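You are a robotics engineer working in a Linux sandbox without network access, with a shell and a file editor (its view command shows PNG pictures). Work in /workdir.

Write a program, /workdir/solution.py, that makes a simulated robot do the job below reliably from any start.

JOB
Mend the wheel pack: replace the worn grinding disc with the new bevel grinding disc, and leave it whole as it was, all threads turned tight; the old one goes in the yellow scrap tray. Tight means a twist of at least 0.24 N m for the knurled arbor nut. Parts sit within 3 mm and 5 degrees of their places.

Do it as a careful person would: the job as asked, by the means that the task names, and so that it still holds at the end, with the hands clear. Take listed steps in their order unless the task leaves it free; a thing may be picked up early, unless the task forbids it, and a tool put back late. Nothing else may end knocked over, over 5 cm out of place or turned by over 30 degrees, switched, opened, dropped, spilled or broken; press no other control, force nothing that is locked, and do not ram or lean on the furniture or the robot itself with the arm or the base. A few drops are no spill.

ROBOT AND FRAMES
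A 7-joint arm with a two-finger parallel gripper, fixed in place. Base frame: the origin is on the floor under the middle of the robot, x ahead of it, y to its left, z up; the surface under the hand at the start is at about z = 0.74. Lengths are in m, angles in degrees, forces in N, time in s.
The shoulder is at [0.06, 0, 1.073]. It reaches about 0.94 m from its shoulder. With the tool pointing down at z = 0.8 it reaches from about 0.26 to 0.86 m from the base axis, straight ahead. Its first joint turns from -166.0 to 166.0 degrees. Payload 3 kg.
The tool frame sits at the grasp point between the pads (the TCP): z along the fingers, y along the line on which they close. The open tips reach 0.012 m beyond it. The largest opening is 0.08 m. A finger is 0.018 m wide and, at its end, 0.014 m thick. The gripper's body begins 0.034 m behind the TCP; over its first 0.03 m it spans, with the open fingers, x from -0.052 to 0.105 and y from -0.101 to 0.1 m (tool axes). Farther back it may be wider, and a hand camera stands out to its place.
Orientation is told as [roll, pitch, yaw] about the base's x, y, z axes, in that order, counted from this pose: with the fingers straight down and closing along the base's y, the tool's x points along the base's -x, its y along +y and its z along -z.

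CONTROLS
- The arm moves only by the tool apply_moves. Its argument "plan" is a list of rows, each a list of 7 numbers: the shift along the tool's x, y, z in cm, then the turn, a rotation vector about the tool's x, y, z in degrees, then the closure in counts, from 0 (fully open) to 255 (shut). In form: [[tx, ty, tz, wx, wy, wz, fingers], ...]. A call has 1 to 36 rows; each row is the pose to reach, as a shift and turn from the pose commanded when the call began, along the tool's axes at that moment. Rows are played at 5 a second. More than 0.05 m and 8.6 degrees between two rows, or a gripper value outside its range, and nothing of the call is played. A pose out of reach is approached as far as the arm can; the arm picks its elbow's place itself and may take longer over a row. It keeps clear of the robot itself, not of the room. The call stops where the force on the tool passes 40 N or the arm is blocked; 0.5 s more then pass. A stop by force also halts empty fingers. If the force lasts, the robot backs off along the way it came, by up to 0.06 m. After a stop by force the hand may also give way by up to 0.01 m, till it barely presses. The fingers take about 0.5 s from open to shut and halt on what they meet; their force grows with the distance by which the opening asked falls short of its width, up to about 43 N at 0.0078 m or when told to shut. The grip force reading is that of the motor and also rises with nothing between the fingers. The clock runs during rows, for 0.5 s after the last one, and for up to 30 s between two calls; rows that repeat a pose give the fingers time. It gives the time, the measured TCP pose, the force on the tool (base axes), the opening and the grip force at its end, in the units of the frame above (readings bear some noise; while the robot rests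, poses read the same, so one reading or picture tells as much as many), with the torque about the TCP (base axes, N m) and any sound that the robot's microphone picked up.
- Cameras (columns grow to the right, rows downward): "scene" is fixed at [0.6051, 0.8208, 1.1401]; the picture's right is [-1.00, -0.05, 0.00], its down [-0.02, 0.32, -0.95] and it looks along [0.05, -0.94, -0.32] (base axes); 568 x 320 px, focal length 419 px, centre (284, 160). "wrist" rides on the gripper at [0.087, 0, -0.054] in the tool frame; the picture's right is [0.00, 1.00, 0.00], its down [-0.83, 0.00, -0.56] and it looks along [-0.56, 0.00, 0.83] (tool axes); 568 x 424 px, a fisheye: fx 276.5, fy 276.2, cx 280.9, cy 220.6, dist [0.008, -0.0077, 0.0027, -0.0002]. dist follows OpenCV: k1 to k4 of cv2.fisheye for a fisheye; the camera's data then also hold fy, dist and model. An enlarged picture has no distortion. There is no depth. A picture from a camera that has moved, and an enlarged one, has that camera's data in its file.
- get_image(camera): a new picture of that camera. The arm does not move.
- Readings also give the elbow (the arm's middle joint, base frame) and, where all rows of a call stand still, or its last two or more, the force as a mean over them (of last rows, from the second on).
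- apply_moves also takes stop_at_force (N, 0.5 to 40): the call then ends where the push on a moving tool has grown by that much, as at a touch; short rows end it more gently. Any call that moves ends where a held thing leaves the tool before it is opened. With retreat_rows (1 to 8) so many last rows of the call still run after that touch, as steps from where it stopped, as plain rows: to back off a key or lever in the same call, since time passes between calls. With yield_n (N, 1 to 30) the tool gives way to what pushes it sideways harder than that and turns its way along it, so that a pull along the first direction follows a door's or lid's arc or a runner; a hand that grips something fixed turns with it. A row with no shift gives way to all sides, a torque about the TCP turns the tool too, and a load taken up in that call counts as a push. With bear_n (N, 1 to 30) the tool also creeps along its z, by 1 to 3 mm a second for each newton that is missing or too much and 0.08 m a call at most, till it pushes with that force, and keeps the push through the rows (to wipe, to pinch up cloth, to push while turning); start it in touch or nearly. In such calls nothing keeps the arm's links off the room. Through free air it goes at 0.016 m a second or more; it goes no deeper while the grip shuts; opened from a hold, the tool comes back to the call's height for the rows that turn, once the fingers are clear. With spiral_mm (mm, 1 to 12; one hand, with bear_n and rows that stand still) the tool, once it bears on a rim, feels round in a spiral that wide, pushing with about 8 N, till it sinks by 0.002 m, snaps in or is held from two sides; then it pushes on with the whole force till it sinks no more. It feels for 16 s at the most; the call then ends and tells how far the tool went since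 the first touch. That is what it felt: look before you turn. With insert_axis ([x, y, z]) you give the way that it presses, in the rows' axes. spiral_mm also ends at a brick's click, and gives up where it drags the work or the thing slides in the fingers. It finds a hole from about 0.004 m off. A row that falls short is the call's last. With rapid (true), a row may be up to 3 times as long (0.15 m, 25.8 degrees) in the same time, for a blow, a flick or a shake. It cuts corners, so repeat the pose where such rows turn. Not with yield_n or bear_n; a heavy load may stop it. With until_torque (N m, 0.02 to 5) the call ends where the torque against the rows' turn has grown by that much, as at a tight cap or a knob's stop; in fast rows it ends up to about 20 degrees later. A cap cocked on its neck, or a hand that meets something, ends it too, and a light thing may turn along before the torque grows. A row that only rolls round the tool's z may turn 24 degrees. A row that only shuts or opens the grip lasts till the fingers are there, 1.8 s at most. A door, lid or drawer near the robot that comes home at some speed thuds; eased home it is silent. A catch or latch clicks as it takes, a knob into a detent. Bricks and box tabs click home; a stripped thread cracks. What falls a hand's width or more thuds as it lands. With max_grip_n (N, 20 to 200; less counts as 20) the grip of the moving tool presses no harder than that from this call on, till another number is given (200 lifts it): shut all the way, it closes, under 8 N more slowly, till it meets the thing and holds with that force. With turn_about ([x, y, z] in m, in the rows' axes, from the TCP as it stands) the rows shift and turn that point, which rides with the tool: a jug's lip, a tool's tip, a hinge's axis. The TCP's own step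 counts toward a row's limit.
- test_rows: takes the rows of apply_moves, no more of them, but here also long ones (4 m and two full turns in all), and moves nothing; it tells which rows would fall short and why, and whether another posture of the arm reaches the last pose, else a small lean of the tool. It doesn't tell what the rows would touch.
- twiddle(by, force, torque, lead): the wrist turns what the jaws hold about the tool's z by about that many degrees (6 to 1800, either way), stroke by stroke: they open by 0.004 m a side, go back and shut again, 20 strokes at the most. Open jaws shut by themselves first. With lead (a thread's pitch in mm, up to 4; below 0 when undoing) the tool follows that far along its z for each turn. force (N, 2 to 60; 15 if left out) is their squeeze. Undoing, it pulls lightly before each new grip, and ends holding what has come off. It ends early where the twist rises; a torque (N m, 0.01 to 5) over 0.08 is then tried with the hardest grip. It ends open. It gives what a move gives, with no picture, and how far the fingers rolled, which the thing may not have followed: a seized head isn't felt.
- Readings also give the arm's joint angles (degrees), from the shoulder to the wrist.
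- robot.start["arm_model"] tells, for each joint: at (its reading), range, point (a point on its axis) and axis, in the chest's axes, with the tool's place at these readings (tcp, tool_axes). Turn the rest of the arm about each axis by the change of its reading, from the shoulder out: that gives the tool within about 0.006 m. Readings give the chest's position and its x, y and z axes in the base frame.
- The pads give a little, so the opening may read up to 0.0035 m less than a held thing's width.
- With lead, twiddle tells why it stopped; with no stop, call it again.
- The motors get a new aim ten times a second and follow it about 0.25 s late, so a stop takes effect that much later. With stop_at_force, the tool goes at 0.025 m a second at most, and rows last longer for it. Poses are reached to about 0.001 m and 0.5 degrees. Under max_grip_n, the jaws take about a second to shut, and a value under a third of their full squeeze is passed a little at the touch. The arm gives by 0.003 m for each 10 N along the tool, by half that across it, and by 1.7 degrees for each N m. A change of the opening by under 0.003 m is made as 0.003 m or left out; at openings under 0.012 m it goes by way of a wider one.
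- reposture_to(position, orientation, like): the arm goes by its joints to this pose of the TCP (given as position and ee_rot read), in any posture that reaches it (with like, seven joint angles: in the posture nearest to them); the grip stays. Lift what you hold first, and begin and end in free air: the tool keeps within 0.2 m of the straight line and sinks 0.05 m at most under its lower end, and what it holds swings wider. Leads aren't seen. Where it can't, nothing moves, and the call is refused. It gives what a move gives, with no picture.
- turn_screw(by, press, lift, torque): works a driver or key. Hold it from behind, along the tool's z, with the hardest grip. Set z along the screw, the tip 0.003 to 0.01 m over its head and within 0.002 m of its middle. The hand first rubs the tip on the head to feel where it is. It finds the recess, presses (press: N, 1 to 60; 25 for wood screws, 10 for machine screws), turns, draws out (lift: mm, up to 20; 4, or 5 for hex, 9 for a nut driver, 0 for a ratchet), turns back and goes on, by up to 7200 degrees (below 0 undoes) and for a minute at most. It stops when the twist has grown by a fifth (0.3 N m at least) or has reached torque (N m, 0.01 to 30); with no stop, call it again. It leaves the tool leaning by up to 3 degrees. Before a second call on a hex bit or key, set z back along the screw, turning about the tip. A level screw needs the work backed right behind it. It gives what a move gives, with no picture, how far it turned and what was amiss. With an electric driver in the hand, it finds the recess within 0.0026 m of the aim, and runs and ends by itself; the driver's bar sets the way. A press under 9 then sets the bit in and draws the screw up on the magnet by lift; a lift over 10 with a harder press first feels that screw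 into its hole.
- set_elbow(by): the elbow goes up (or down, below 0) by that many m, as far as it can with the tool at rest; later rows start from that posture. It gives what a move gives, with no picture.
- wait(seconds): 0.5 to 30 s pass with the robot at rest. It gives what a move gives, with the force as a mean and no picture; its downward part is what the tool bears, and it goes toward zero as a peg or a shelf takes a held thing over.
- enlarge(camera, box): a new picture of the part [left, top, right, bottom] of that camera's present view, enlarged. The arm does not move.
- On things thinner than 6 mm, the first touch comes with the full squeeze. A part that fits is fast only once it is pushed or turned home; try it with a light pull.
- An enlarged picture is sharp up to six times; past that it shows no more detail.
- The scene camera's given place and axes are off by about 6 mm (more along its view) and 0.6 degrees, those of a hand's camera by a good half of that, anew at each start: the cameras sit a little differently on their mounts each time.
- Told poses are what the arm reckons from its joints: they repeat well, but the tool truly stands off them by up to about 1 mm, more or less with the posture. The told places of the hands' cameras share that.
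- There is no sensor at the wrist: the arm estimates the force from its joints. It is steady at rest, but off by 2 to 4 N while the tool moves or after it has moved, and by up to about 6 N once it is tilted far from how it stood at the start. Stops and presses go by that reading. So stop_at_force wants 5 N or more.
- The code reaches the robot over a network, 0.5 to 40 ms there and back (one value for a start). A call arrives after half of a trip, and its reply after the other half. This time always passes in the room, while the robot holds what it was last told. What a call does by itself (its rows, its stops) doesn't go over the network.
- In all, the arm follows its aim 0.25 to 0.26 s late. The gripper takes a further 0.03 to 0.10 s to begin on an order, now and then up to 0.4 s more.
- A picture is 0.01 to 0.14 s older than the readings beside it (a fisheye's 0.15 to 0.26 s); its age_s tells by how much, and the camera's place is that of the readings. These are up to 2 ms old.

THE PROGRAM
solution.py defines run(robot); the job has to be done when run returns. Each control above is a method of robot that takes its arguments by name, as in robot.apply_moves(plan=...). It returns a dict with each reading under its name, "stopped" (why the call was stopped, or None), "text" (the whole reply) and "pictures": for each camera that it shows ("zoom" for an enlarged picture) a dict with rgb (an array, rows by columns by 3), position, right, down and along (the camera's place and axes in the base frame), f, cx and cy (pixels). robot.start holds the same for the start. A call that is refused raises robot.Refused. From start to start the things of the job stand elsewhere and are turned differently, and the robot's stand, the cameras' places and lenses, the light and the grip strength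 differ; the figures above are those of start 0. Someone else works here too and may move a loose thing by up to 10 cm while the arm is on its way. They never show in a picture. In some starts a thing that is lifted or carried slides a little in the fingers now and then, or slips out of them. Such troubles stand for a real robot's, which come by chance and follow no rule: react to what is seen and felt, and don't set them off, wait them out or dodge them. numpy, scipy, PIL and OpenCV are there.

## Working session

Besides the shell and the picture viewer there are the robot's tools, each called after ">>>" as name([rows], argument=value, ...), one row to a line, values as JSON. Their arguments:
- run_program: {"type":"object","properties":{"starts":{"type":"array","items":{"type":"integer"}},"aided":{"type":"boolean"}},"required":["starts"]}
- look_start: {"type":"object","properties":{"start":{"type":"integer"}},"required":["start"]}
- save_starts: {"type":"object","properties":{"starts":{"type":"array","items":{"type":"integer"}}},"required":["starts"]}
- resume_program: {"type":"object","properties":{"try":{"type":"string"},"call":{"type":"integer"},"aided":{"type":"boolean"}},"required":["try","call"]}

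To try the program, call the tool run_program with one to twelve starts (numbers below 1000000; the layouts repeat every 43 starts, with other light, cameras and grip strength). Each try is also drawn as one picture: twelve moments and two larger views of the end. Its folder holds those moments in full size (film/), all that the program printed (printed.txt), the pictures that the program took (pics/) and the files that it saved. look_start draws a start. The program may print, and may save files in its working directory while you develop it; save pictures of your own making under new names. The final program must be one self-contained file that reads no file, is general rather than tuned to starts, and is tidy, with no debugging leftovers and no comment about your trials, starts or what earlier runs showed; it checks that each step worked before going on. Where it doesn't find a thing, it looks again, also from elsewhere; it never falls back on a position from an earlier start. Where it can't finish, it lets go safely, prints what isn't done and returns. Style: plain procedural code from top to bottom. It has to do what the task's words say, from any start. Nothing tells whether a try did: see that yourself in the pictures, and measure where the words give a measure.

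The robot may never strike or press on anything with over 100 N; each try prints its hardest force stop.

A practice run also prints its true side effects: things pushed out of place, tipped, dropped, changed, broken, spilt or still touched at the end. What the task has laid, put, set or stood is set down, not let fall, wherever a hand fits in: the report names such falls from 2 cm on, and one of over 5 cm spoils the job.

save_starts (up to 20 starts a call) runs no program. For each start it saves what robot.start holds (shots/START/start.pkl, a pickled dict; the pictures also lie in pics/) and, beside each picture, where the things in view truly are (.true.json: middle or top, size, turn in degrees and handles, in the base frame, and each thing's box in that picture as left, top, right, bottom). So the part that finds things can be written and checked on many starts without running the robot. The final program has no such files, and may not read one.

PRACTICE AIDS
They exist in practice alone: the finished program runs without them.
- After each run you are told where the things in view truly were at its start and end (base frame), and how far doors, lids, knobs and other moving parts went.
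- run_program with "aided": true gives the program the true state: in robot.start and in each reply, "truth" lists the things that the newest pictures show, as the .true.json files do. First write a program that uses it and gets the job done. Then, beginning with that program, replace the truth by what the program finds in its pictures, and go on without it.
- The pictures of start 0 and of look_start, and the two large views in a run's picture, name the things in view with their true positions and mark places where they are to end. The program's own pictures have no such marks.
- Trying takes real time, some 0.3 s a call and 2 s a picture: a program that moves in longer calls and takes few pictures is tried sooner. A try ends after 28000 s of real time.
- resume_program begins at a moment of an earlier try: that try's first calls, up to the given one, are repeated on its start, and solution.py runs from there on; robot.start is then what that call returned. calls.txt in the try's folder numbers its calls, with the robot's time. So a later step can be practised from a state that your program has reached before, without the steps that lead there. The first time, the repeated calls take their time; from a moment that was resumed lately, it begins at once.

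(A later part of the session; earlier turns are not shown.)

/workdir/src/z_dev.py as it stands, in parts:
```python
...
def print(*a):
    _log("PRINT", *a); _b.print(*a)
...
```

>>> run_program(starts=[171,172,173,174,175,176,177,178,179,180,181,182])

```text
start 171: the program ran to its end; ended at 2022 s after 1148 calls; force stops 0; side effects: pack nut on the floor; picture: runs/063_start171/film.png
truly, at the start (base frame, m): grinding arbor middle [0.527, 0.594, 0.822], turned -50.0 degrees; flat grinding disc middle [0.527, 0.594, 0.804], turned -50.0 degrees; red spacer middle [0.527, 0.594, 0.817], turned -50.0 degrees; conical grinding disc middle [0.527, 0.594, 0.834], turned -50.0 degrees; purple spacer middle [0.527, 0.594, 0.853], turned -50.0 degrees; bevel grinding disc middle [0.452, 0.495, 0.747], turned -76.0 degrees; clamp flange middle [0.527, 0.594, 0.882], turned -50.0 degrees; knurled arbor nut middle [0.527, 0.594, 0.896], turned -50.0 degrees; worn grinding disc middle [0.527, 0.594, 0.869], turned -50.0 degrees; yellow scrap tray top [0.322, 0.706, 0.744], turned -60.0 degrees
truly, at the end (base frame, m): grinding arbor middle [0.527, 0.594, 0.822], turned -51.0 degrees; flat grinding disc middle [0.527, 0.594, 0.804], turned -51.0 degrees; red spacer middle [0.527, 0.594, 0.817], turned -51.0 degrees; conical grinding disc middle [0.527, 0.594, 0.834], turned -51.0 degrees; purple spacer middle [0.527, 0.594, 0.853], turned -51.0 degrees; bevel grinding disc middle [0.527, 0.594, 0.869], turned -73.0 degrees; clamp flange middle [0.527, 0.594, 0.882], turned -52.0 degrees; worn grinding disc middle [0.324, 0.705, 0.751], turned -35.0 degrees; yellow scrap tray top [0.322, 0.706, 0.744], turned -60.0 degrees; blue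 sealing cap middle [0.652, 0.617, 0.758], turned -55.0 degrees; leaflet middle [0.662, 0.84, 0.873], turned -45.0 degrees; peg board middle [0.708, 0.406, 0.752], turned -45.0 degrees; scrap tray middle [0.322, 0.706, 0.754], turned -60.0 degrees
Setback: the arbor nut did not go down on the arbor.
Setback: the arbor nut sat askew in the fingers.
Setback: the arbor nut slipped out of the fingers.
Setback: the arbor nut slipped out of the fingers.
Setback: the arbor nut is not in sight.
Setback: the arbor nut is not in sight.
Setback: the arbor nut is not in sight.
Setback: the arbor nut is not in sight.
Setback: the arbor nut is not in sight.
Setback: the arbor nut is not in sight.
Setback: the arbor nut is not in sight.
Setback: the arbor nut is not in sight.
Not done: screw the nut on; tighten the nut; check the result.

start 172: the program ran to its end; ended at 616 s after 277 calls; force stops 0; side effects: none; picture: runs/063_start172/film.png
truly, at the start (base frame, m): grinding arbor middle [0.619, 0.014, 0.822], turned -79.0 degrees; flat grinding disc middle [0.619, 0.014, 0.804], turned -79.0 degrees; red spacer middle [0.619, 0.014, 0.817], turned -79.0 degrees; conical grinding disc middle [0.619, 0.014, 0.834], turned -79.0 degrees; purple spacer middle [0.619, 0.014, 0.853], turned -79.0 degrees; bevel grinding disc middle [0.755, -0.248, 0.759], turned 98.0 degrees; clamp flange middle [0.619, 0.014, 0.882], turned -79.0 degrees; knurled arbor nut middle [0.619, 0.014, 0.896], turned -79.0 degrees; worn grinding disc middle [0.619, 0.014, 0.869], turned -79.0 degrees; yellow scrap tray top [0.613, 0.194, 0.744], turned -117.0 degrees
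truly, at the end (base frame, m): grinding arbor middle [0.619, 0.014, 0.822], turned -79.0 degrees; flat grinding disc middle [0.619, 0.014, 0.804], turned -82.0 degrees; red spacer middle [0.619, 0.014, 0.817], turned -83.0 degrees; conical grinding disc middle [0.619, 0.014, 0.834], turned -85.0 degrees; purple spacer middle [0.619, 0.014, 0.853], turned -86.0 degrees; bevel grinding disc middle [0.619, 0.014, 0.869], turned 22.0 degrees; clamp flange middle [0.619, 0.014, 0.882], turned -84.0 degrees; knurled arbor nut middle [0.619, 0.014, 0.896], turned -94.0 degrees; worn grinding disc middle [0.613, 0.193, 0.751], turned -75.0 degrees; yellow scrap tray top [0.613, 0.194, 0.744], turned -117.0 degrees; scrap tray middle [0.613, 0.194, 0.754], turned -117.0 degrees
Setback: the fingers met something on their way down.
The nut is tight: 0.35 N m.
The wheel pack is mended.

start 173: the program ran to its end; ended at 641 s after 294 calls; force stops 0; side effects: none; picture: runs/063_start173/film.png
truly, at the start (base frame, m): grinding arbor middle [0.54, 0.603, 0.822], turned -59.0 degrees; flat grinding disc middle [0.54, 0.603, 0.804], turned -59.0 degrees; red spacer middle [0.54, 0.603, 0.817], turned -59.0 degrees; conical grinding disc middle [0.54, 0.603, 0.834], turned -59.0 degrees; purple spacer middle [0.54, 0.603, 0.853], turned -59.0 degrees; bevel grinding disc middle [0.577, 0.369, 0.753], turned 164.0 degrees; clamp flange middle [0.54, 0.603, 0.882], turned -59.0 degrees; knurled arbor nut middle [0.54, 0.603, 0.896], turned -59.0 degrees; worn grinding disc middle [0.54, 0.603, 0.869], turned -59.0 degrees; yellow scrap tray top [0.348, 0.688, 0.744], turned -15.0 degrees
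truly, at the end (base frame, m): grinding arbor middle [0.54, 0.603, 0.822], turned -59.0 degrees; flat grinding disc middle [0.54, 0.603, 0.804], turned -65.0 degrees; red spacer middle [0.54, 0.603, 0.817], turned -67.0 degrees; conical grinding disc middle [0.54, 0.603, 0.834], turned -69.0 degrees; purple spacer middle [0.54, 0.603, 0.853], turned -71.0 degrees; bevel grinding disc middle [0.54, 0.603, 0.869], turned 146.0 degrees; clamp flange middle [0.54, 0.603, 0.882], turned -69.0 degrees; knurled arbor nut middle [0.54, 0.603, 0.896], turned -78.0 degrees; worn grinding disc middle [0.348, 0.688, 0.751], turned -66.0 degrees; yellow scrap tray top [0.348, 0.688, 0.744], turned -15.0 degrees; scrap tray middle [0.348, 0.688, 0.754], turned -15.0 degrees; peg board middle [0.663, 0.411, 0.752], turned -46.0 degrees; blue sealing cap middle [0.687, 0.581, 0.758], turned -55.0 degrees
Setback: the clamp flange slipped out of the fingers.
The nut is tight: 0.55 N m.
The wheel pack is mended.

start 174: the program ran to its end; ended at 600 s after 275 calls; force stops 0; side effects: none; picture: runs/063_start174/film.png
truly, at the start (base frame, m): grinding arbor middle [0.492, 0.612, 0.822], turned -64.0 degrees; flat grinding disc middle [0.492, 0.612, 0.804], turned -64.0 degrees; red spacer middle [0.492, 0.612, 0.817], turned -64.0 degrees; conical grinding disc middle [0.492, 0.612, 0.834], turned -64.0 degrees; purple spacer middle [0.492, 0.612, 0.853], turned -64.0 degrees; bevel grinding disc middle [0.411, 0.391, 0.747], turned -136.0 degrees; clamp flange middle [0.492, 0.612, 0.882], turned -64.0 degrees; knurled arbor nut middle [0.492, 0.612, 0.896], turned -64.0 degrees; worn grinding disc middle [0.492, 0.612, 0.869], turned -64.0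 degrees; yellow scrap tray top [0.273, 0.477, 0.744], turned -48.0 degrees; scrap tray middle [0.273, 0.477, 0.754], turned -48.0 degrees
truly, at the end (base frame, m): grinding arbor middle [0.492, 0.612, 0.822], turned -67.0 degrees; flat grinding disc middle [0.492, 0.612, 0.804], turned -74.0 degrees; red spacer middle [0.492, 0.612, 0.817], turned -76.0 degrees; conical grinding disc middle [0.492, 0.612, 0.834], turned -78.0 degrees; purple spacer middle [0.492, 0.612, 0.853], turned -80.0 degrees; bevel grinding disc middle [0.492, 0.613, 0.869], turned -149.0 degrees; clamp flange middle [0.492, 0.613, 0.882], turned -84.0 degrees; knurled arbor nut middle [0.492, 0.612, 0.896], turned 44.0 degrees; worn grinding disc middle [0.275, 0.477, 0.751], turned -37.0 degrees; yellow scrap tray top [0.273, 0.477, 0.744], turned -48.0 degrees; scrap tray middle [0.273, 0.477, 0.754], turned -48.0 degrees; blue sealing cap middle [0.581, 0.546, 0.758], turned -55.0 degrees; peg board middle [0.638, 0.335, 0.752], turned -45.0 degrees
The nut is tight: 0.43 N m.
The wheel pack is mended.

start 175: the program ran to its end; ended at 629 s after 310 calls; force stops 0; side effects: none; picture: runs/063_start175/film.png
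truly, at the start (base frame, m): grinding arbor middle [0.454, 0.459, 0.822], turned -65.0 degrees; flat grinding disc middle [0.454, 0.459, 0.804], turned -65.0 degrees; red spacer middle [0.454, 0.459, 0.817], turned -65.0 degrees; conical grinding disc middle [0.454, 0.459, 0.834], turned -65.0 degrees; purple spacer middle [0.454, 0.459, 0.853], turned -65.0 degrees; bevel grinding disc middle [0.696, 0.308, 0.761], turned -140.0 degrees; clamp flange middle [0.454, 0.459, 0.882], turned -65.0 degrees; knurled arbor nut middle [0.454, 0.459, 0.896], turned -65.0 degrees; worn grinding disc middle [0.454, 0.459, 0.869], turned -65.0 degrees; yellow scrap tray top [0.405, 0.67, 0.744], turned -68.0 degrees
truly, at the end (base frame, m): grinding arbor middle [0.454, 0.459, 0.822], turned -65.0 degrees; flat grinding disc middle [0.454, 0.459, 0.804], turned -70.0 degrees; red spacer middle [0.454, 0.459, 0.817], turned -72.0 degrees; conical grinding disc middle [0.454, 0.459, 0.834], turned -73.0 degrees; purple spacer middle [0.454, 0.459, 0.853], turned -75.0 degrees; bevel grinding disc middle [0.454, 0.459, 0.869], turned -130.0 degrees; clamp flange middle [0.454, 0.459, 0.882], turned 166.0 degrees; knurled arbor nut middle [0.454, 0.459, 0.896], turned 34.0 degrees; worn grinding disc middle [0.405, 0.668, 0.751], turned -54.0 degrees; yellow scrap tray top [0.405, 0.67, 0.744], turned -68.0 degrees
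Setback: the clamp flange slipped out of the fingers.
Setback: the arbor nut slipped out of the fingers.
The nut is tight: 0.49 N m.
The wheel pack is mended.

start 176: the program ran to its end; ended at 628 s after 270 calls; force stops 0; side effects: none; picture: runs/063_start176/film.png
truly, at the start (base frame, m): grinding arbor middle [0.44, 0.56, 0.822], turned -67.0 degrees; flat grinding disc middle [0.44, 0.56, 0.804], turned -67.0 degrees; red spacer middle [0.44, 0.56, 0.817], turned -67.0 degrees; conical grinding disc middle [0.44, 0.56, 0.834], turned -67.0 degrees; purple spacer middle [0.44, 0.56, 0.853], turned -67.0 degrees; bevel grinding disc middle [0.566, 0.391, 0.757], turned 103.0 degrees; clamp flange middle [0.44, 0.56, 0.882], turned -67.0 degrees; knurled arbor nut middle [0.44, 0.56, 0.896], turned -67.0 degrees; worn grinding disc middle [0.44, 0.56, 0.869], turned -67.0 degrees; yellow scrap tray top [0.269, 0.741, 0.744], turned -20.0 degrees
truly, at the end (base frame, m): grinding arbor middle [0.44, 0.56, 0.822], turned -67.0 degrees; flat grinding disc middle [0.44, 0.56, 0.804], turned -70.0 degrees; red spacer middle [0.44, 0.56, 0.817], turned -71.0 degrees; conical grinding disc middle [0.44, 0.56, 0.834], turned -73.0 degrees; purple spacer middle [0.441, 0.561, 0.853], turned -74.0 degrees; bevel grinding disc middle [0.44, 0.561, 0.869], turned -179.0 degrees; clamp flange middle [0.44, 0.561, 0.882], turned -75.0 degrees; knurled arbor nut middle [0.44, 0.56, 0.896], turned 59.0 degrees; worn grinding disc middle [0.27, 0.742, 0.751], turned -20.0 degrees; yellow scrap tray top [0.269, 0.741, 0.744], turned -20.0 degrees
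The nut is tight: 0.31 N m.
The wheel pack is mended.

start 177: the program ran to its end; ended at 599 s after 275 calls; force stops 0; side effects: none; picture: runs/063_start177/film.png
truly, at the start (base frame, m): grinding arbor middle [0.396, 0.671, 0.822], turned 24.0 degrees; flat grinding disc middle [0.396, 0.671, 0.804], turned 24.0 degrees; red spacer middle [0.396, 0.671, 0.817], turned 24.0 degrees; conical grinding disc middle [0.396, 0.671, 0.834], turned 24.0 degrees; purple spacer middle [0.396, 0.671, 0.853], turned 24.0 degrees; bevel grinding disc middle [0.403, 0.481, 0.747], turned 135.0 degrees; clamp flange middle [0.396, 0.671, 0.882], turned 24.0 degrees; knurled arbor nut middle [0.396, 0.671, 0.896], turned 24.0 degrees; worn grinding disc middle [0.396, 0.671, 0.869], turned 24.0 degrees; yellow scrap tray top [0.239, 0.758, 0.744], turned -40.0 degrees
truly, at the end (base frame, m): grinding arbor middle [0.397, 0.671, 0.822], turned 24.0 degrees; flat grinding disc middle [0.397, 0.671, 0.804], turned 17.0 degrees; red spacer middle [0.397, 0.671, 0.817], turned 15.0 degrees; conical grinding disc middle [0.397, 0.671, 0.834], turned 13.0 degrees; purple spacer middle [0.397, 0.671, 0.853], turned 11.0 degrees; bevel grinding disc middle [0.397, 0.671, 0.869], turned 129.0 degrees; clamp flange middle [0.397, 0.671, 0.882], turned 7.0 degrees; knurled arbor nut middle [0.397, 0.671, 0.896], turned 134.0 degrees; worn grinding disc middle [0.241, 0.756, 0.751], turned 44.0 degrees; yellow scrap tray top [0.239, 0.758, 0.744], turned -40.0 degrees; blue sealing cap middle [0.546, 0.652, 0.758], turned -55.0 degrees; scrap tray middle [0.239, 0.758, 0.754], turned -40.0 degrees
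The nut is tight: 0.60 N m.
The wheel pack is mended.

start 178: the program ran to its end; ended at 612 s after 295 calls; force stops 0; side effects: none; picture: runs/063_start178/film.png
truly, at the start (base frame, m): grinding arbor middle [0.543, 0.53, 0.822], turned -33.0 degrees; flat grinding disc middle [0.543, 0.53, 0.804], turned -33.0 degrees; red spacer middle [0.543, 0.53, 0.817], turned -33.0 degrees; conical grinding disc middle [0.543, 0.53, 0.834], turned -33.0 degrees; purple spacer middle [0.543, 0.53, 0.853], turned -33.0 degrees; bevel grinding disc middle [0.702, 0.381, 0.758], turned 16.0 degrees; clamp flange middle [0.543, 0.53, 0.882], turned -33.0 degrees; knurled arbor nut middle [0.543, 0.53, 0.896], turned -33.0 degrees; worn grinding disc middle [0.543, 0.53, 0.869], turned -33.0 degrees; yellow scrap tray top [0.5, 0.773, 0.744], turned -41.0 degrees
truly, at the end (base frame, m): grinding arbor middle [0.543, 0.53, 0.822], turned -33.0 degrees; flat grinding disc middle [0.543, 0.53, 0.804], turned -41.0 degrees; red spacer middle [0.543, 0.53, 0.817], turned -44.0 degrees; conical grinding disc middle [0.543, 0.53, 0.834], turned -46.0 degrees; purple spacer middle [0.543, 0.53, 0.853], turned -49.0 degrees; bevel grinding disc middle [0.542, 0.53, 0.869], turned -46.0 degrees; clamp flange middle [0.542, 0.53, 0.882], turned -59.0 degrees; knurled arbor nut middle [0.543, 0.53, 0.896], turned 63.0 degrees; worn grinding disc middle [0.484, 0.75, 0.751], turned -22.0 degrees; yellow scrap tray top [0.5, 0.773, 0.744], turned -41.0 degrees
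The nut is tight: 0.48 N m.
The wheel pack is mended.

start 179: the program ran to its end; ended at 605 s after 271 calls; force stops 0; side effects: none; picture: runs/063_start179/film.png
truly, at the start (base frame, m): grinding arbor middle [0.488, 0.536, 0.822], turned -49.0 degrees; blue spacer middle [0.488, 0.536, 0.792], turned -49.0 degrees; flat grinding disc middle [0.488, 0.536, 0.804], turned -49.0 degrees; red spacer middle [0.488, 0.536, 0.817], turned -49.0 degrees; conical grinding disc middle [0.488, 0.536, 0.834], turned -49.0 degrees; purple spacer middle [0.488, 0.536, 0.853], turned -49.0 degrees; bevel grinding disc middle [0.466, 0.382, 0.753], turned 173.0 degrees; clamp flange middle [0.488, 0.536, 0.882], turned -49.0 degrees; knurled arbor nut middle [0.488, 0.536, 0.896], turned -49.0 degrees; worn grinding disc middle [0.488, 0.536, 0.869], turned -49.0 degrees; yellow scrap tray top [0.303, 0.568, 0.744], turned -43.0 degrees
truly, at the end (base frame, m): grinding arbor middle [0.488, 0.535, 0.822], turned -50.0 degrees; blue spacer middle [0.488, 0.535, 0.792], turned -53.0 degrees; flat grinding disc middle [0.488, 0.535, 0.804], turned -55.0 degrees; red spacer middle [0.488, 0.535, 0.817], turned -57.0 degrees; conical grinding disc middle [0.488, 0.535, 0.834], turned -59.0 degrees; purple spacer middle [0.488, 0.535, 0.853], turned -61.0 degrees; bevel grinding disc middle [0.488, 0.535, 0.869], turned -131.0 degrees; clamp flange middle [0.488, 0.535, 0.882], turned -68.0 degrees; knurled arbor nut middle [0.488, 0.535, 0.896], turned 65.0 degrees; worn grinding disc middle [0.304, 0.567, 0.751], turned -18.0 degrees; yellow scrap tray top [0.303, 0.568, 0.744], turned -43.0 degrees; scrap tray middle [0.303, 0.568,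 0.754], turned -43.0 degrees; peg board middle [0.603, 0.339, 0.752], turned -51.0 degrees
The nut is tight: 0.43 N m.
The wheel pack is mended.

start 180: the program ran to its end; ended at 659 s after 328 calls; force stops 0; side effects: none; picture: runs/063_start180/film.png
truly, at the start (base frame, m): grinding arbor middle [0.551, 0.522, 0.822], turned -72.0 degrees; flat grinding disc middle [0.551, 0.522, 0.804], turned -72.0 degrees; red spacer middle [0.551, 0.522, 0.817], turned -72.0 degrees; conical grinding disc middle [0.551, 0.522, 0.834], turned -72.0 degrees; bevel grinding disc middle [0.688, 0.384, 0.757], turned -33.0 degrees; clamp flange middle [0.551, 0.522, 0.882], turned -72.0 degrees; knurled arbor nut middle [0.551, 0.522, 0.896], turned -72.0 degrees; worn grinding disc middle [0.551, 0.522, 0.869], turned -72.0 degrees; yellow scrap tray top [0.367, 0.617, 0.744], turned -29.0 degrees
truly, at the end (base frame, m): grinding arbor middle [0.551, 0.522, 0.822], turned -72.0 degrees; flat grinding disc middle [0.551, 0.522, 0.804], turned -79.0 degrees; red spacer middle [0.551, 0.522, 0.817], turned -81.0 degrees; conical grinding disc middle [0.551, 0.522, 0.834], turned -83.0 degrees; bevel grinding disc middle [0.551, 0.522, 0.869], turned -25.0 degrees; clamp flange middle [0.551, 0.522, 0.882], turned -88.0 degrees; knurled arbor nut middle [0.551, 0.522, 0.896], turned 35.0 degrees; worn grinding disc middle [0.368, 0.617, 0.751], turned -20.0 degrees; yellow scrap tray top [0.367, 0.617, 0.744], turned -29.0 degrees; scrap tray middle [0.367, 0.617, 0.754], turned -29.0 degrees
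Setback: the new disc sat askew in the fingers.
The nut is tight: 0.46 N m.
The wheel pack is mended.

start 181: the program ran to its end; ended at 697 s after 387 calls; force stops 0; side effects: none; picture: runs/063_start181/film.png
truly, at the start (base frame, m): grinding arbor middle [0.573, 0.529, 0.822], turned -108.0 degrees; blue spacer middle [0.573, 0.529, 0.792], turned -108.0 degrees; flat grinding disc middle [0.573, 0.529, 0.804], turned -108.0 degrees; red spacer middle [0.573, 0.529, 0.817], turned -108.0 degrees; conical grinding disc middle [0.573, 0.529, 0.834], turned -108.0 degrees; purple spacer middle [0.573, 0.529, 0.853], turned -108.0 degrees; bevel grinding disc middle [0.719, 0.343, 0.755], turned 133.0 degrees; clamp flange middle [0.573, 0.529, 0.882], turned -108.0 degrees; knurled arbor nut middle [0.573, 0.529, 0.896], turned -108.0 degrees; worn grinding disc middle [0.573, 0.529, 0.869], turned -108.0 degrees; yellow scrap tray top [0.481, 0.704, 0.744], turned -18.0 degrees
truly, at the end (base frame, m): grinding arbor middle [0.573, 0.529, 0.822], turned -108.0 degrees; blue spacer middle [0.573, 0.529, 0.792], turned -119.0 degrees; flat grinding disc middle [0.573, 0.529, 0.804], turned -126.0 degrees; red spacer middle [0.573, 0.529, 0.817], turned -130.0 degrees; conical grinding disc middle [0.573, 0.529, 0.834], turned -134.0 degrees; purple spacer middle [0.573, 0.529, 0.853], turned -139.0 degrees; bevel grinding disc middle [0.573, 0.529, 0.869], turned 115.0 degrees; clamp flange middle [0.573, 0.529, 0.882], turned -146.0 degrees; knurled arbor nut middle [0.573, 0.529, 0.896], turned -17.0 degrees; worn grinding disc middle [0.481, 0.703, 0.751], turned -116.0 degrees; yellow scrap tray top [0.481, 0.704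, 0.744], turned -18.0 degrees
Setback: the nut is not tight yet.
The nut is tight: 0.51 N m.
The wheel pack is mended.

start 182: the program ran to its end; ended at 610 s after 272 calls; force stops 0; side effects: none; picture: runs/063_start182/film.png
truly, at the start (base frame, m): grinding arbor middle [0.464, 0.372, 0.822], turned -74.0 degrees; flat grinding disc middle [0.464, 0.372, 0.804], turned -74.0 degrees; red spacer middle [0.464, 0.372, 0.817], turned -74.0 degrees; conical grinding disc middle [0.464, 0.372, 0.834], turned -74.0 degrees; purple spacer middle [0.464, 0.372, 0.853], turned -74.0 degrees; bevel grinding disc middle [0.592, 0.225, 0.758], turned -66.0 degrees; clamp flange middle [0.464, 0.372, 0.882], turned -74.0 degrees; knurled arbor nut middle [0.464, 0.372, 0.896], turned -74.0 degrees; worn grinding disc middle [0.464, 0.372, 0.869], turned -74.0 degrees; yellow scrap tray top [0.439, 0.655, 0.744], turned -67.0 degrees; peg board middle [0.646, 0.213, 0.752], turned -44.0 degrees
truly, at the end (base frame, m): grinding arbor middle [0.464, 0.372, 0.822], turned -74.0 degrees; flat grinding disc middle [0.464, 0.371, 0.804], turned -81.0 degrees; red spacer middle [0.464, 0.371, 0.817], turned -83.0 degrees; conical grinding disc middle [0.464, 0.371, 0.834], turned -85.0 degrees; purple spacer middle [0.464, 0.372, 0.853], turned -87.0 degrees; bevel grinding disc middle [0.464, 0.372, 0.869], turned -31.0 degrees; clamp flange middle [0.464, 0.372, 0.882], turned -92.0 degrees; knurled arbor nut middle [0.464, 0.372, 0.896], turned 32.0 degrees; worn grinding disc middle [0.44, 0.653, 0.751], turned -59.0 degrees; yellow scrap tray top [0.439, 0.655, 0.744], turned -67.0 degrees
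The nut is tight: 0.57 N m.
The wheel pack is mended.
```

View /workdir/runs/063_start171/film.png

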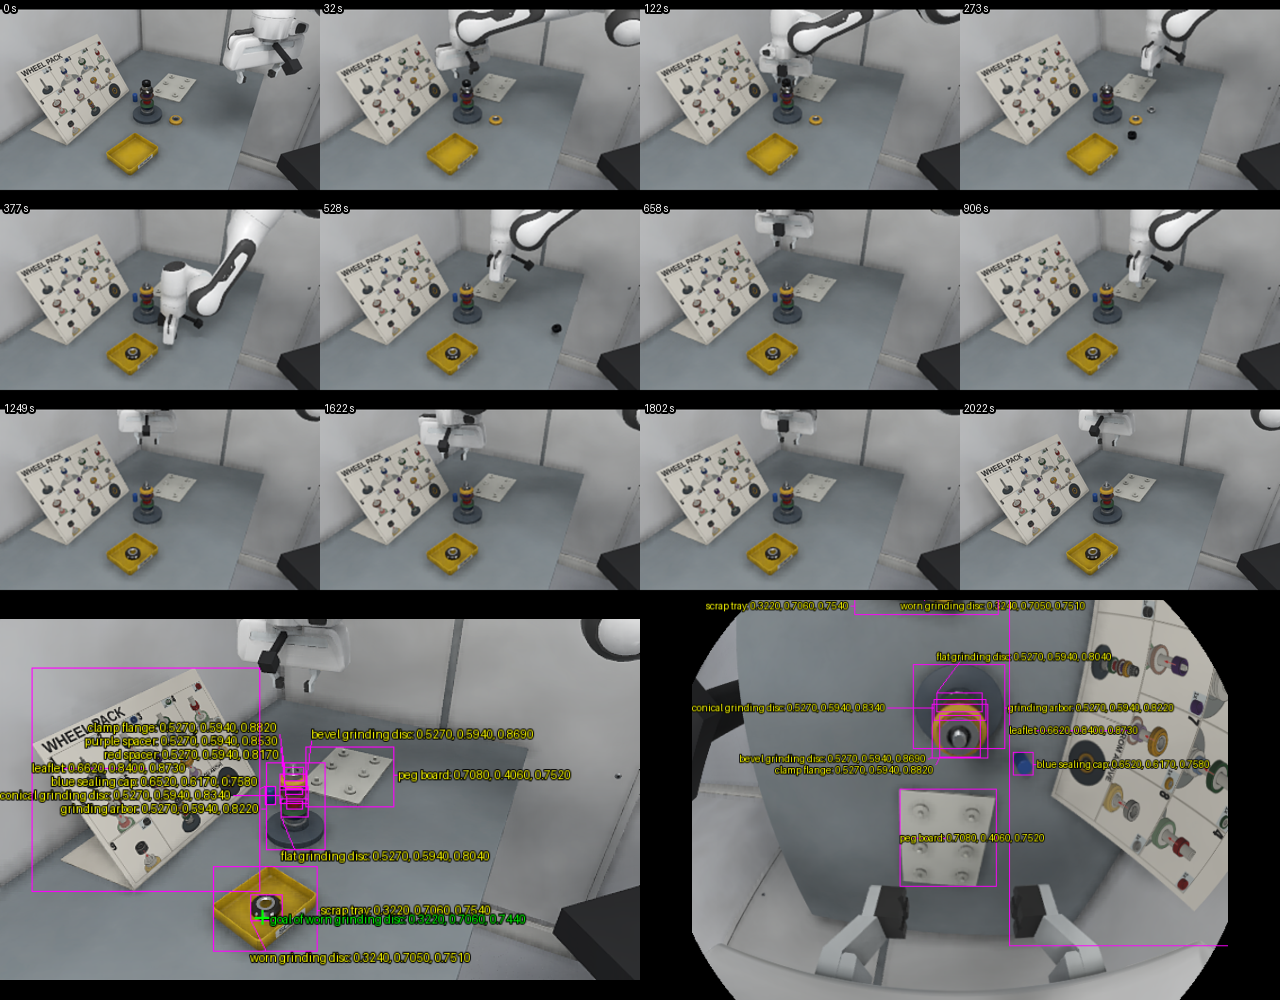

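```bash
cd /workdir && ls runs/063_start171 && ls runs/063_start171/pics | wc -l && sed -n 150,330p runs/063_start171/calls.txt | cut -c1-150 | awk '{printf "%s | ", $0; if (NR%3==0) print ""}'; cat u.py; cat src/z_dev.py; cat build.py
```

```text
calls.txt
film
film.png
pics
printed.txt
solution.py
910
150 340.9 s wait | 151 340.9 s enlarge | 152 342.1 s apply_moves | 
153 344.0 s apply_moves | 154 344.9 s apply_moves | 155 346.2 s apply_moves | 
156 347.2 s wait | 157 347.3 s enlarge | 158 349.0 s apply_moves | 
159 350.5 s apply_moves | 160 351.5 s wait | 161 351.5 s enlarge | 
162 352.6 s wait | 163 352.6 s enlarge | 164 354.0 s apply_moves | 
165 357.1 s apply_moves | 166 362.3 s apply_moves | 167 363.2 s apply_moves | 
168 364.2 s apply_moves | 169 365.2 s wait | 170 365.2 s enlarge | 
171 366.5 s apply_moves | 172 368.0 s apply_moves | 173 369.0 s wait | 
174 369.0 s get_image | 175 370.2 s wait | 176 370.2 s enlarge | 
177 370.8 s test_rows | 178 372.3 s apply_moves | 179 373.3 s wait | 
180 373.3 s enlarge | 181 374.3 s apply_moves | 182 375.0 s apply_moves | 
183 377.0 s apply_moves | 184 378.4 s apply_moves | 185 379.7 s apply_moves | 
186 380.7 s wait | 187 380.7 s enlarge | 188 382.3 s apply_moves | 
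189 387.2 s apply_moves | 190 388.1 s apply_moves | 191 389.3 s set_elbow | 
192 390.3 s wait | 193 390.3 s enlarge | 194 391.4 s wait | 
195 391.4 s enlarge | 196 392.2 s apply_moves | 197 392.9 s apply_moves | 
198 394.5 s apply_moves | 199 399.1 s apply_moves | 200 416.2 s apply_moves | 
201 424.9 s apply_moves | 202 441.8 s apply_moves | 203 442.9 s apply_moves | 
204 443.9 s wait | 205 443.9 s enlarge | 206 448.9 s apply_moves | 
207 449.8 s apply_moves | 208 450.8 s wait | 209 450.9 s get_image | 
210 451.9 s wait | 211 451.9 s enlarge | 212 452.1 s test_rows | 
213 452.8 s apply_moves | 214 454.4 s apply_moves | 215 455.1 s apply_moves | 
216 458.6 s apply_moves | 217 459.5 s apply_moves | 218 460.8 s apply_moves | 
219 461.9 s wait | 220 461.9 s enlarge | 221 462.6 s apply_moves | 
222 465.8 s apply_moves | 223 466.5 s apply_moves | 224 467.5 s wait | 
225 467.5 s get_image | 226 468.6 s wait | 227 468.6 s enlarge | 
228 469.0 s test_rows | 229 470.6 s apply_moves | 230 471.6 s wait | 
231 471.6 s enlarge | 232 472.6 s apply_moves | 233 474.5 s apply_moves | 
234 475.4 s apply_moves | 235 476.7 s apply_moves | 236 477.7 s wait | 
237 477.7 s enlarge | 238 479.3 s apply_moves | 239 480.9 s apply_moves | 
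240 481.8 s apply_moves | 241 482.7 s apply_moves | 242 484.4 s apply_moves | 
243 485.4 s wait | 244 485.4 s get_image | 245 486.5 s wait | 
246 486.6 s enlarge | 247 489.3 s wait | 248 489.3 s enlarge | 
249 492.5 s wait | 250 492.5 s enlarge | 251 495.8 s wait | 
252 495.8 s enlarge | 253 499.0 s wait | 254 499.0 s enlarge | 
255 502.4 s wait | 256 502.4 s enlarge | 257 505.2 s test_rows | 
258 508.2 s apply_moves | 259 509.7 s apply_moves | 260 510.7 s wait | 
261 510.7 s enlarge | 262 511.1 s test_rows | 263 512.6 s apply_moves | 
264 513.9 s apply_moves | 265 514.7 s set_elbow | 266 516.2 s apply_moves | 
267 517.2 s wait | 268 517.3 s enlarge | 269 518.3 s apply_moves | 
270 520.2 s apply_moves | 271 521.6 s apply_moves | 272 522.9 s apply_moves | 
273 524.5 s apply_moves | 274 528.1 s apply_moves | 275 529.0 s apply_moves | 
276 529.7 s apply_moves | 277 530.6 s apply_moves | 278 531.4 s apply_moves | 
279 532.4 s wait | 280 532.4 s get_image | 281 533.5 s wait | 
282 533.5 s enlarge | 283 537.2 s wait | 284 537.2 s enlarge | 
285 540.7 s wait | 286 540.7 s enlarge | 287 544.3 s wait | 
288 544.3 s enlarge | 289 547.7 s wait | 290 547.7 s enlarge | 
291 551.1 s wait | 292 551.1 s enlarge | 293 555.2 s apply_moves | 
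294 556.2 s wait | 295 556.2 s get_image | 296 557.3 s wait | 
297 557.3 s enlarge | 298 560.6 s wait | 299 560.6 s enlarge | 
300 564.3 s wait | 301 564.3 s enlarge | 302 567.9 s wait | 
303 567.9 s enlarge | 304 571.6 s wait | 305 571.6 s enlarge | 
306 575.2 s wait | 307 575.2 s enlarge | 308 579.7 s apply_moves | 
309 580.7 s wait | 310 580.7 s get_image | 311 581.9 s wait | 
312 581.9 s enlarge | 313 585.4 s wait | 314 585.5 s enlarge | 
315 588.9 s wait | 316 588.9 s enlarge | 317 592.4 s wait | 
318 592.4 s enlarge | 319 596.0 s wait | 320 596.0 s enlarge | 
321 599.5 s wait | 322 599.5 s enlarge | 323 605.0 s apply_moves | 
324 606.0 s wait | 325 606.0 s get_image | 326 607.1 s wait | 
327 607.1 s enlarge | 328 610.9 s wait | 329 610.9 s enlarge | 
330 614.5 s wait | exec(open('t10.py').read())
import os
def pics(run):
    L=open(f'runs/{run}/log.txt').read().split('\n'); out={}
    for kind,key in (('zoom',' enlarge '),('wrist',' get_image wrist')):
        zs=sorted(glob.glob(f'runs/{run}/pics/*{kind}.png'),key=lambda f:int(os.path.basename(f).split('_')[0])); ns=[int(l.split()[0]) for l in L if key in l]
        out.update(zip(ns[::-1],zs[::-1]))
    return out
def load(run,call=None):
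    """state at the last step before call; gives pic(n, opening)"""
    D=pickle.load(open(f'runs/{run}/states.pkl','rb')); k=max([k for k in D if call is None or k[0]<=call],key=lambda k:k[0])
    state.clear(); state.update(pickle.loads(D[k])); state["repeats"]=0; P=pics(run)
    return lambda n,o=.0656,**k: rd(P[n],o,state['mount error'],**k)
import re
def locs(run):
    """logged locate results with picture, opening, mount error"""
    L=open(f'runs/{run}/log.txt').read().split('\n'); P=pics(run); o=.08; err=np.zeros(6); out=[]; n=0; g=0; off=np.zeros(3)
    for i,l in enumerate(L):
        if ' enlarge ' in l: n=int(l.split()[0])
        m=re.search(r' o ([\d.]+) ',l)
        if m: o=float(m[1])
        m=re.search(r' g(\d+) ',l)
        if m: g=int(m[1])
        if '> calibrate' in l: err=np.array(eval(l[l.index('('):l.rindex(')')+1])[0])
        if '> locate' in l:
            v=eval(l[l.index('('):l.rindex(')')+1]); out.append(dict(n=n,name=v[0],f=P[n],foot=np.array(v[1]),o=o,err=err,share=float(v[2].split()[-1]),tilt=float(v[2].split()[1]),shut=g==255,next=L[i+1].strip()))
    return out
def crop(c,p,r,size=400,gamma=.55):
    u,v=project(c,p); r=c['f']*r/np.linalg.norm(p-c['position']); h=size/2
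    im=cv2.warpAffine(c['rgb'][:,:,::-1],np.array([[h/r,0,h-u*h/r],[0,h/r,h-v*h/r]]),(size,size),flags=cv2.INTER_CUBIC)
    return np.ascontiguousarray(np.uint8(255*(im/255.)**gamma))


# ================================================================ development logging (not part of the program)
import time as _time, traceback as _tb, pickle as _pk, builtins as _b
_LOG = []
def _r(x, n=4):
    if isinstance(x, dict): return x.get("name", "cam")
    if isinstance(x, np.ndarray): return np.round(x, n).tolist() if x.size < 10 else "arr"
    if isinstance(x, (tuple, list)): return [_r(y, n) for y in x[:4]]
    if isinstance(x, (float, np.floating)): return round(float(x), n)
    return x
def _log(*a): _LOG.append(" ".join(str(x) for x in a))
def print(*a):
    _log("PRINT", *a); _b.print(*a)
class _Proxy:
    def __init__(s, r): s.r = r; s.n = 0; s.Refused = r.Refused; s.start = r.start; s.t = 0
    def __getattr__(s, name):
        f = getattr(s.r, name)
        def call(**k):
            s.n += 1
            y = f(**k); s.t = y.get("time_s", s.t)
            if name == "apply_moves":
                _log("   ", s.n, "t%.0f" % y["time_s"], "mv%d" % len(k["plan"]), "g%d" % k["plan"][-1][6], k.get("stop_at_force", ""), y["position"], y["ee_rot"], "F", y["ft_force"], "Tz", y["ft_torque"][2], "o", y["opening"], "j", np.round(y["joint angles"]).astype(int).tolist(), "e%.2f" % ((np.array(y["elbow"]) - SHOULDER) @ unit(np.cross(UP, np.array(y["position"]) - SHOULDER))), (y["stopped"] or "")[:150], "SOUND " + str(y.get("sound")) if y.get("sound") else "")
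            elif name in ("twiddle", "set_elbow", "reposture_to"):
                _log("   ", s.n, "t%.0f" % y["time_s"], name, k, y["position"], y["ee_rot"], "F", y["ft_force"], "o", y["opening"], "j", np.round(y["joint angles"]).astype(int).tolist(), "e%.2f" % ((np.array(y["elbow"]) - SHOULDER) @ unit(np.cross(UP, np.array(y["position"]) - SHOULDER))), y.get("fingers rolled"), y["stopped"])
            elif name == "test_rows": _log("   ", s.n, name, y["text"][:200].replace("\n", " "))
            elif name != "wait": _log("   ", s.n, name, k.get("camera"), k.get("box", ""))
            return y
        return call
def _wrap(name, show):
    f = globals()[name]
    def g(*a, **k):
        t = _time.process_time()
        if show is None: _log("STEP", name, _r(a), "call", state["robot"].n); _STATES[state["robot"].n, name] = _pk.dumps({k: v for k, v in state.items() if k not in ("robot", "wide")})
        y = f(*a, **k)
        if show and show(a, y) is not True: _log("  >", name, show(a, y), "%.1fs" % (_time.process_time() - t))
        return y
    globals()[name] = g
_STATES = {}
_see = see_through
def see_through(step, *parts):
    import builtins
    globals()["range"] = lambda *a: builtins.range(*((7,) if a == (12,) else a))
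    return _see(step, *parts)
def _pose(a, y):
    return _r(y[0]), "spin %.0f lean %.0f" % (yaw_of(y[1], azimuth(y[0]) + 45) - azimuth(y[0]), angle_between(y[1][:, 2], -UP))
_wrap("locate", lambda a, y: (a[1]["name"], _r(y[0]), "tilt %.1f share %.2f" % (angle_between(y[1], UP), y[2]), "tint", bool(has_tint(a[0], a[1], y[0], y[1]))))
_wrap("sight", lambda a, y: (_r((y[0] - state["tcp"]) @ state["axes"] * 1000, 1), _r(np.degrees(y[1] @ state["axes"])[:2], 1)) if y and len(a) > 4 and a[4] else (_r(y[1], 2) if y and y[1][2] < .99 else True if y else "none"))
_wrap("measure_hold", lambda a, y: (_r(state["in hand"][0] * 1000, 1), _r(np.degrees(state["in hand"][1][:2]), 1), y))
_wrap("over_pack", lambda a, y: (_r(y), _r(state["arbor"]), _r(camera_offset() * 1000, 1)))
_wrap("calibrate", lambda a, y: (_r(state["mount error"], 1), _r(state["arbor"])))
_wrap("match_sides", lambda a, y: (a[2][0][3], _r(y)))
_wrap("arbor_in", lambda a, y: _r(y))
_wrap("likely_spots", lambda a, y: _r(y, 3))
_wrap("map_leaflet", lambda a, y: {k: _r(v[0].mean(0), 3) for k, v in state["things"].items()})
_wrap("plan_grip", _pose); _wrap("plan_release", _pose)
for _n in "survey lay_aside scrap mount screw_on tighten check_result take_off pick_up back_off".split(): _wrap(_n, None)
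_run = run
def run(robot):
    p = _Proxy(robot)
    try: _run(p)
    except Exception: print(_tb.format_exc()[-260:])
    _b.print("sim time", p.t, "calls", p.n)
    open("log.txt", "w").write("\n".join(_LOG)); _pk.dump(_STATES, open("states.pkl", "wb"))
import sys,glob,pickle,base64,zlib
parts=sorted(glob.glob('src/[a-g]_*.py'))+([] if 'final' in sys.argv else ['src/z_dev.py'])
s=''.join(open(p).read() for p in parts)
if 'exp' in sys.argv:
    f=sys.argv[2]
    if len(sys.argv)>3:
        run,call,step=sys.argv[3:6]
        blob=base64.b64encode(zlib.compress(pickle.load(open(f'runs/{run}/states.pkl','rb'))[int(call),step])).decode()
        s+=f'\nimport base64,zlib\ndef _load(robot):\n    state.update(_pk.loads(zlib.decompress(base64.b64decode("{blob}"))))\n    state["robot"]=robot; state.setdefault("camera places",[(tool_axes(y),tool_axes(y)@[.0866,0,-.053]+np.median(state.get("camera offsets",[np.zeros(3)]),0)) for y in range(0,360,10)]); state.setdefault("lies",dict()); state.setdefault("tumbled",set()); state["held"]=None; state["repeats"]=0; robot.n={call}; note(robot.wait(seconds=0.5)); wide_view()\n'
    s+='\n'+open(f).read()
open('solution.py','w').write(s)
```

```bash
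cd /workdir && cat > t42.py <<'E'
import glob,os,cv2,numpy as np,json,sys
run=sys.argv[1]
L=[l.split() for l in open(f'runs/{run}/calls.txt') if l[0].isdigit()]
out={}
for kind,key in (('zoom','enlarge'),):
    zs=sorted(glob.glob(f'runs/{run}/pics/*{kind}.png'),key=lambda f:int(os.path.basename(f).split('_')[0])); ns=[int(l[0]) for l in L if l[3]==key]
    print(len(zs),len(ns))
    out.update(zip(ns,zs))
ims=[]
for n in map(int,sys.argv[2:]):
    im=cv2.resize(cv2.imread(out[n]),(400,400),interpolation=cv2.INTER_AREA); im=np.uint8(255*(im/255.)**.6)
    cv2.putText(im,str(n),(5,20),0,.7,(0,255,255),2); ims.append(im); print(n,out[n])
while len(ims)%4: ims.append(ims[0]*0)
cv2.imwrite('v/a.png',np.vstack([np.hstack(ims[i:i+4]) for i in range(0,len(ims),4)]))
E
python t42.py 063_start171 176 180 187 193 195 205 211 220 227 231 237 268; cat t10.py | head -60
```

```text
382 382
176 runs/063_start171/pics/196_zoom.png
180 runs/063_start171/pics/200_zoom.png
187 runs/063_start171/pics/208_zoom.png
193 runs/063_start171/pics/214_zoom.png
195 runs/063_start171/pics/216_zoom.png
205 runs/063_start171/pics/228_zoom.png
211 runs/063_start171/pics/235_zoom.png
220 runs/063_start171/pics/244_zoom.png
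227 runs/063_start171/pics/251_zoom.png
231 runs/063_start171/pics/255_zoom.png
237 runs/063_start171/pics/262_zoom.png
268 runs/063_start171/pics/294_zoom.png
import sys,glob,json,pickle,time,numpy as np,cv2
exec(''.join(open(p).read() for p in sorted(glob.glob('src/[a-g]_*.py'))))
np.set_printoptions(precision=4,suppress=True,linewidth=200)
def rd(f,opening=.08,err=np.zeros(6),tone=None,load=None):
    c=json.load(open(f[:-4]+'.json')); c={k:(np.array(v) if isinstance(v,list) else v) for k,v in c.items()}
    c['rgb']=cv2.imread(f)[:,:,::-1].copy()
    if 'scene' not in f:
        M=np.array([[0,1,0],[-.8264,0,-.563],[-.563,0,.8264]]).T
        R=np.stack([c['right'],c['down'],c['along']],1)@M.T
        c['tool']=(c['position']-R@[.0875,-.0008,-.0531],R,opening); c['load']=load; c=remounted(c,err)
    return prepare(c,tone)
def truths(s):
    th={}
    for c in ('scene','wrist'):
        for t in json.load(open(f'shots/{s%43}/pics/000_{c}.true.json'))['things']: th[t['name']]=t
    return th
def overlay(c,shape,foot,axis,size=None):
    im=c['rgb'][:,:,::-1].astype(np.float32); im=np.uint8(255*(im/255)**.6); im=np.ascontiguousarray(im); im[c['clear']==0]//=2
    o,n,k=ring_points(c,shape,foot,axis)
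    for u,v in project(c,foot+o): cv2.circle(im,(int(u*8),int(v*8)),10,(0,0,255),-1,cv2.LINE_AA,3)
    return im
def misses(c,shape,foot,axis,win=1.0):
    o,n,k=ring_points(c,shape,foot,axis); uv=project(c,foot+o); px=c['f']*.001/np.linalg.norm(foot-c['position']); sh=np.linspace(-1,1,41)*win*px
    st=edge_steps(c,shape,uv,n,k,sh,max(1.2,.2*px)); b=st.argmax(1); ok=st.max(1)>.04
    return ' '.join('%d:%+.2f(%d/%d)'%(j,np.median(sh[b][(k==j)&ok]/px) if ((k==j)&ok).any() else 0,((k==j)&ok&(abs(sh[b]/px)<.3)).sum(),(k==j).sum()) for j in np.unique(k))
def tile(ims,cols,H,out='v/a.png'):
    ims=[cv2.resize(i,(H,H),interpolation=cv2.INTER_AREA) for i in ims]
    while len(ims)%cols: ims.append(ims[0]*0)
    cv2.imwrite(out,np.vstack([np.hstack(ims[i:i+cols]) for i in range(0,len(ims),cols)]))
```

View /workdir/v/a.png

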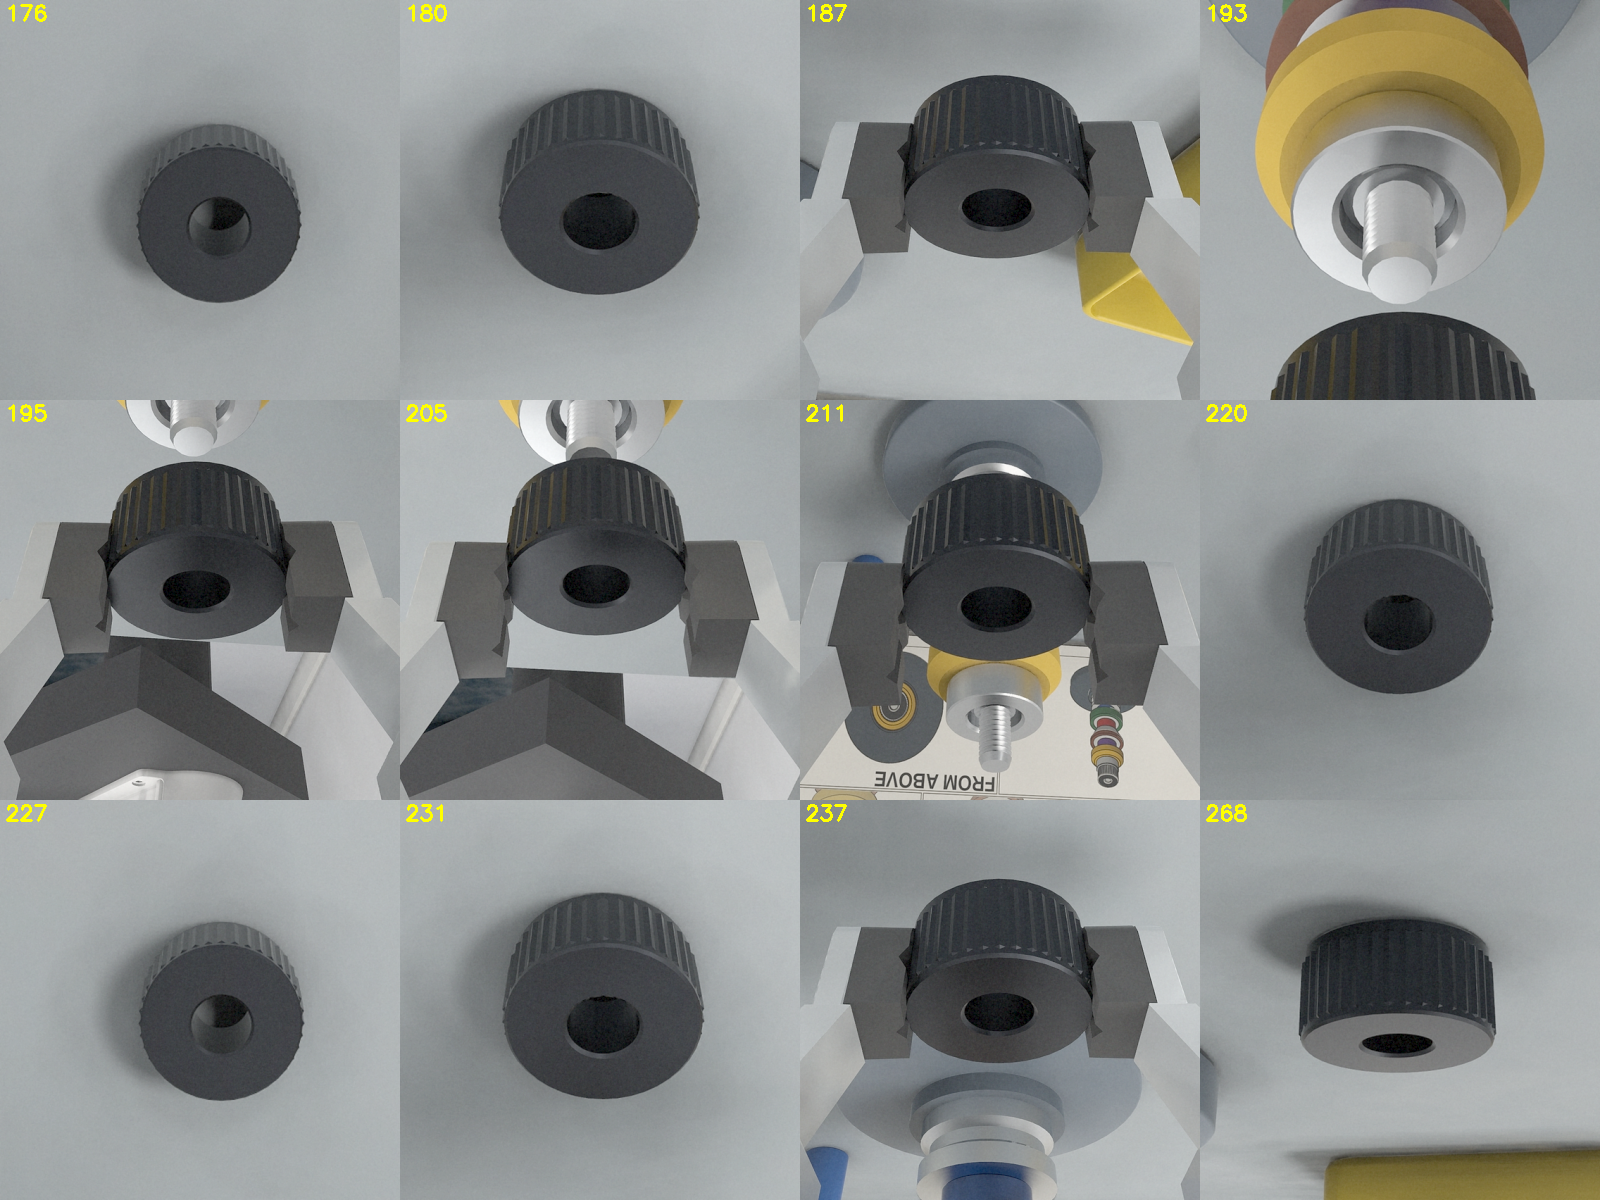

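```bash
cd /workdir && python build.py && python -c "import solution" && echo ok
```

```text
ok
```

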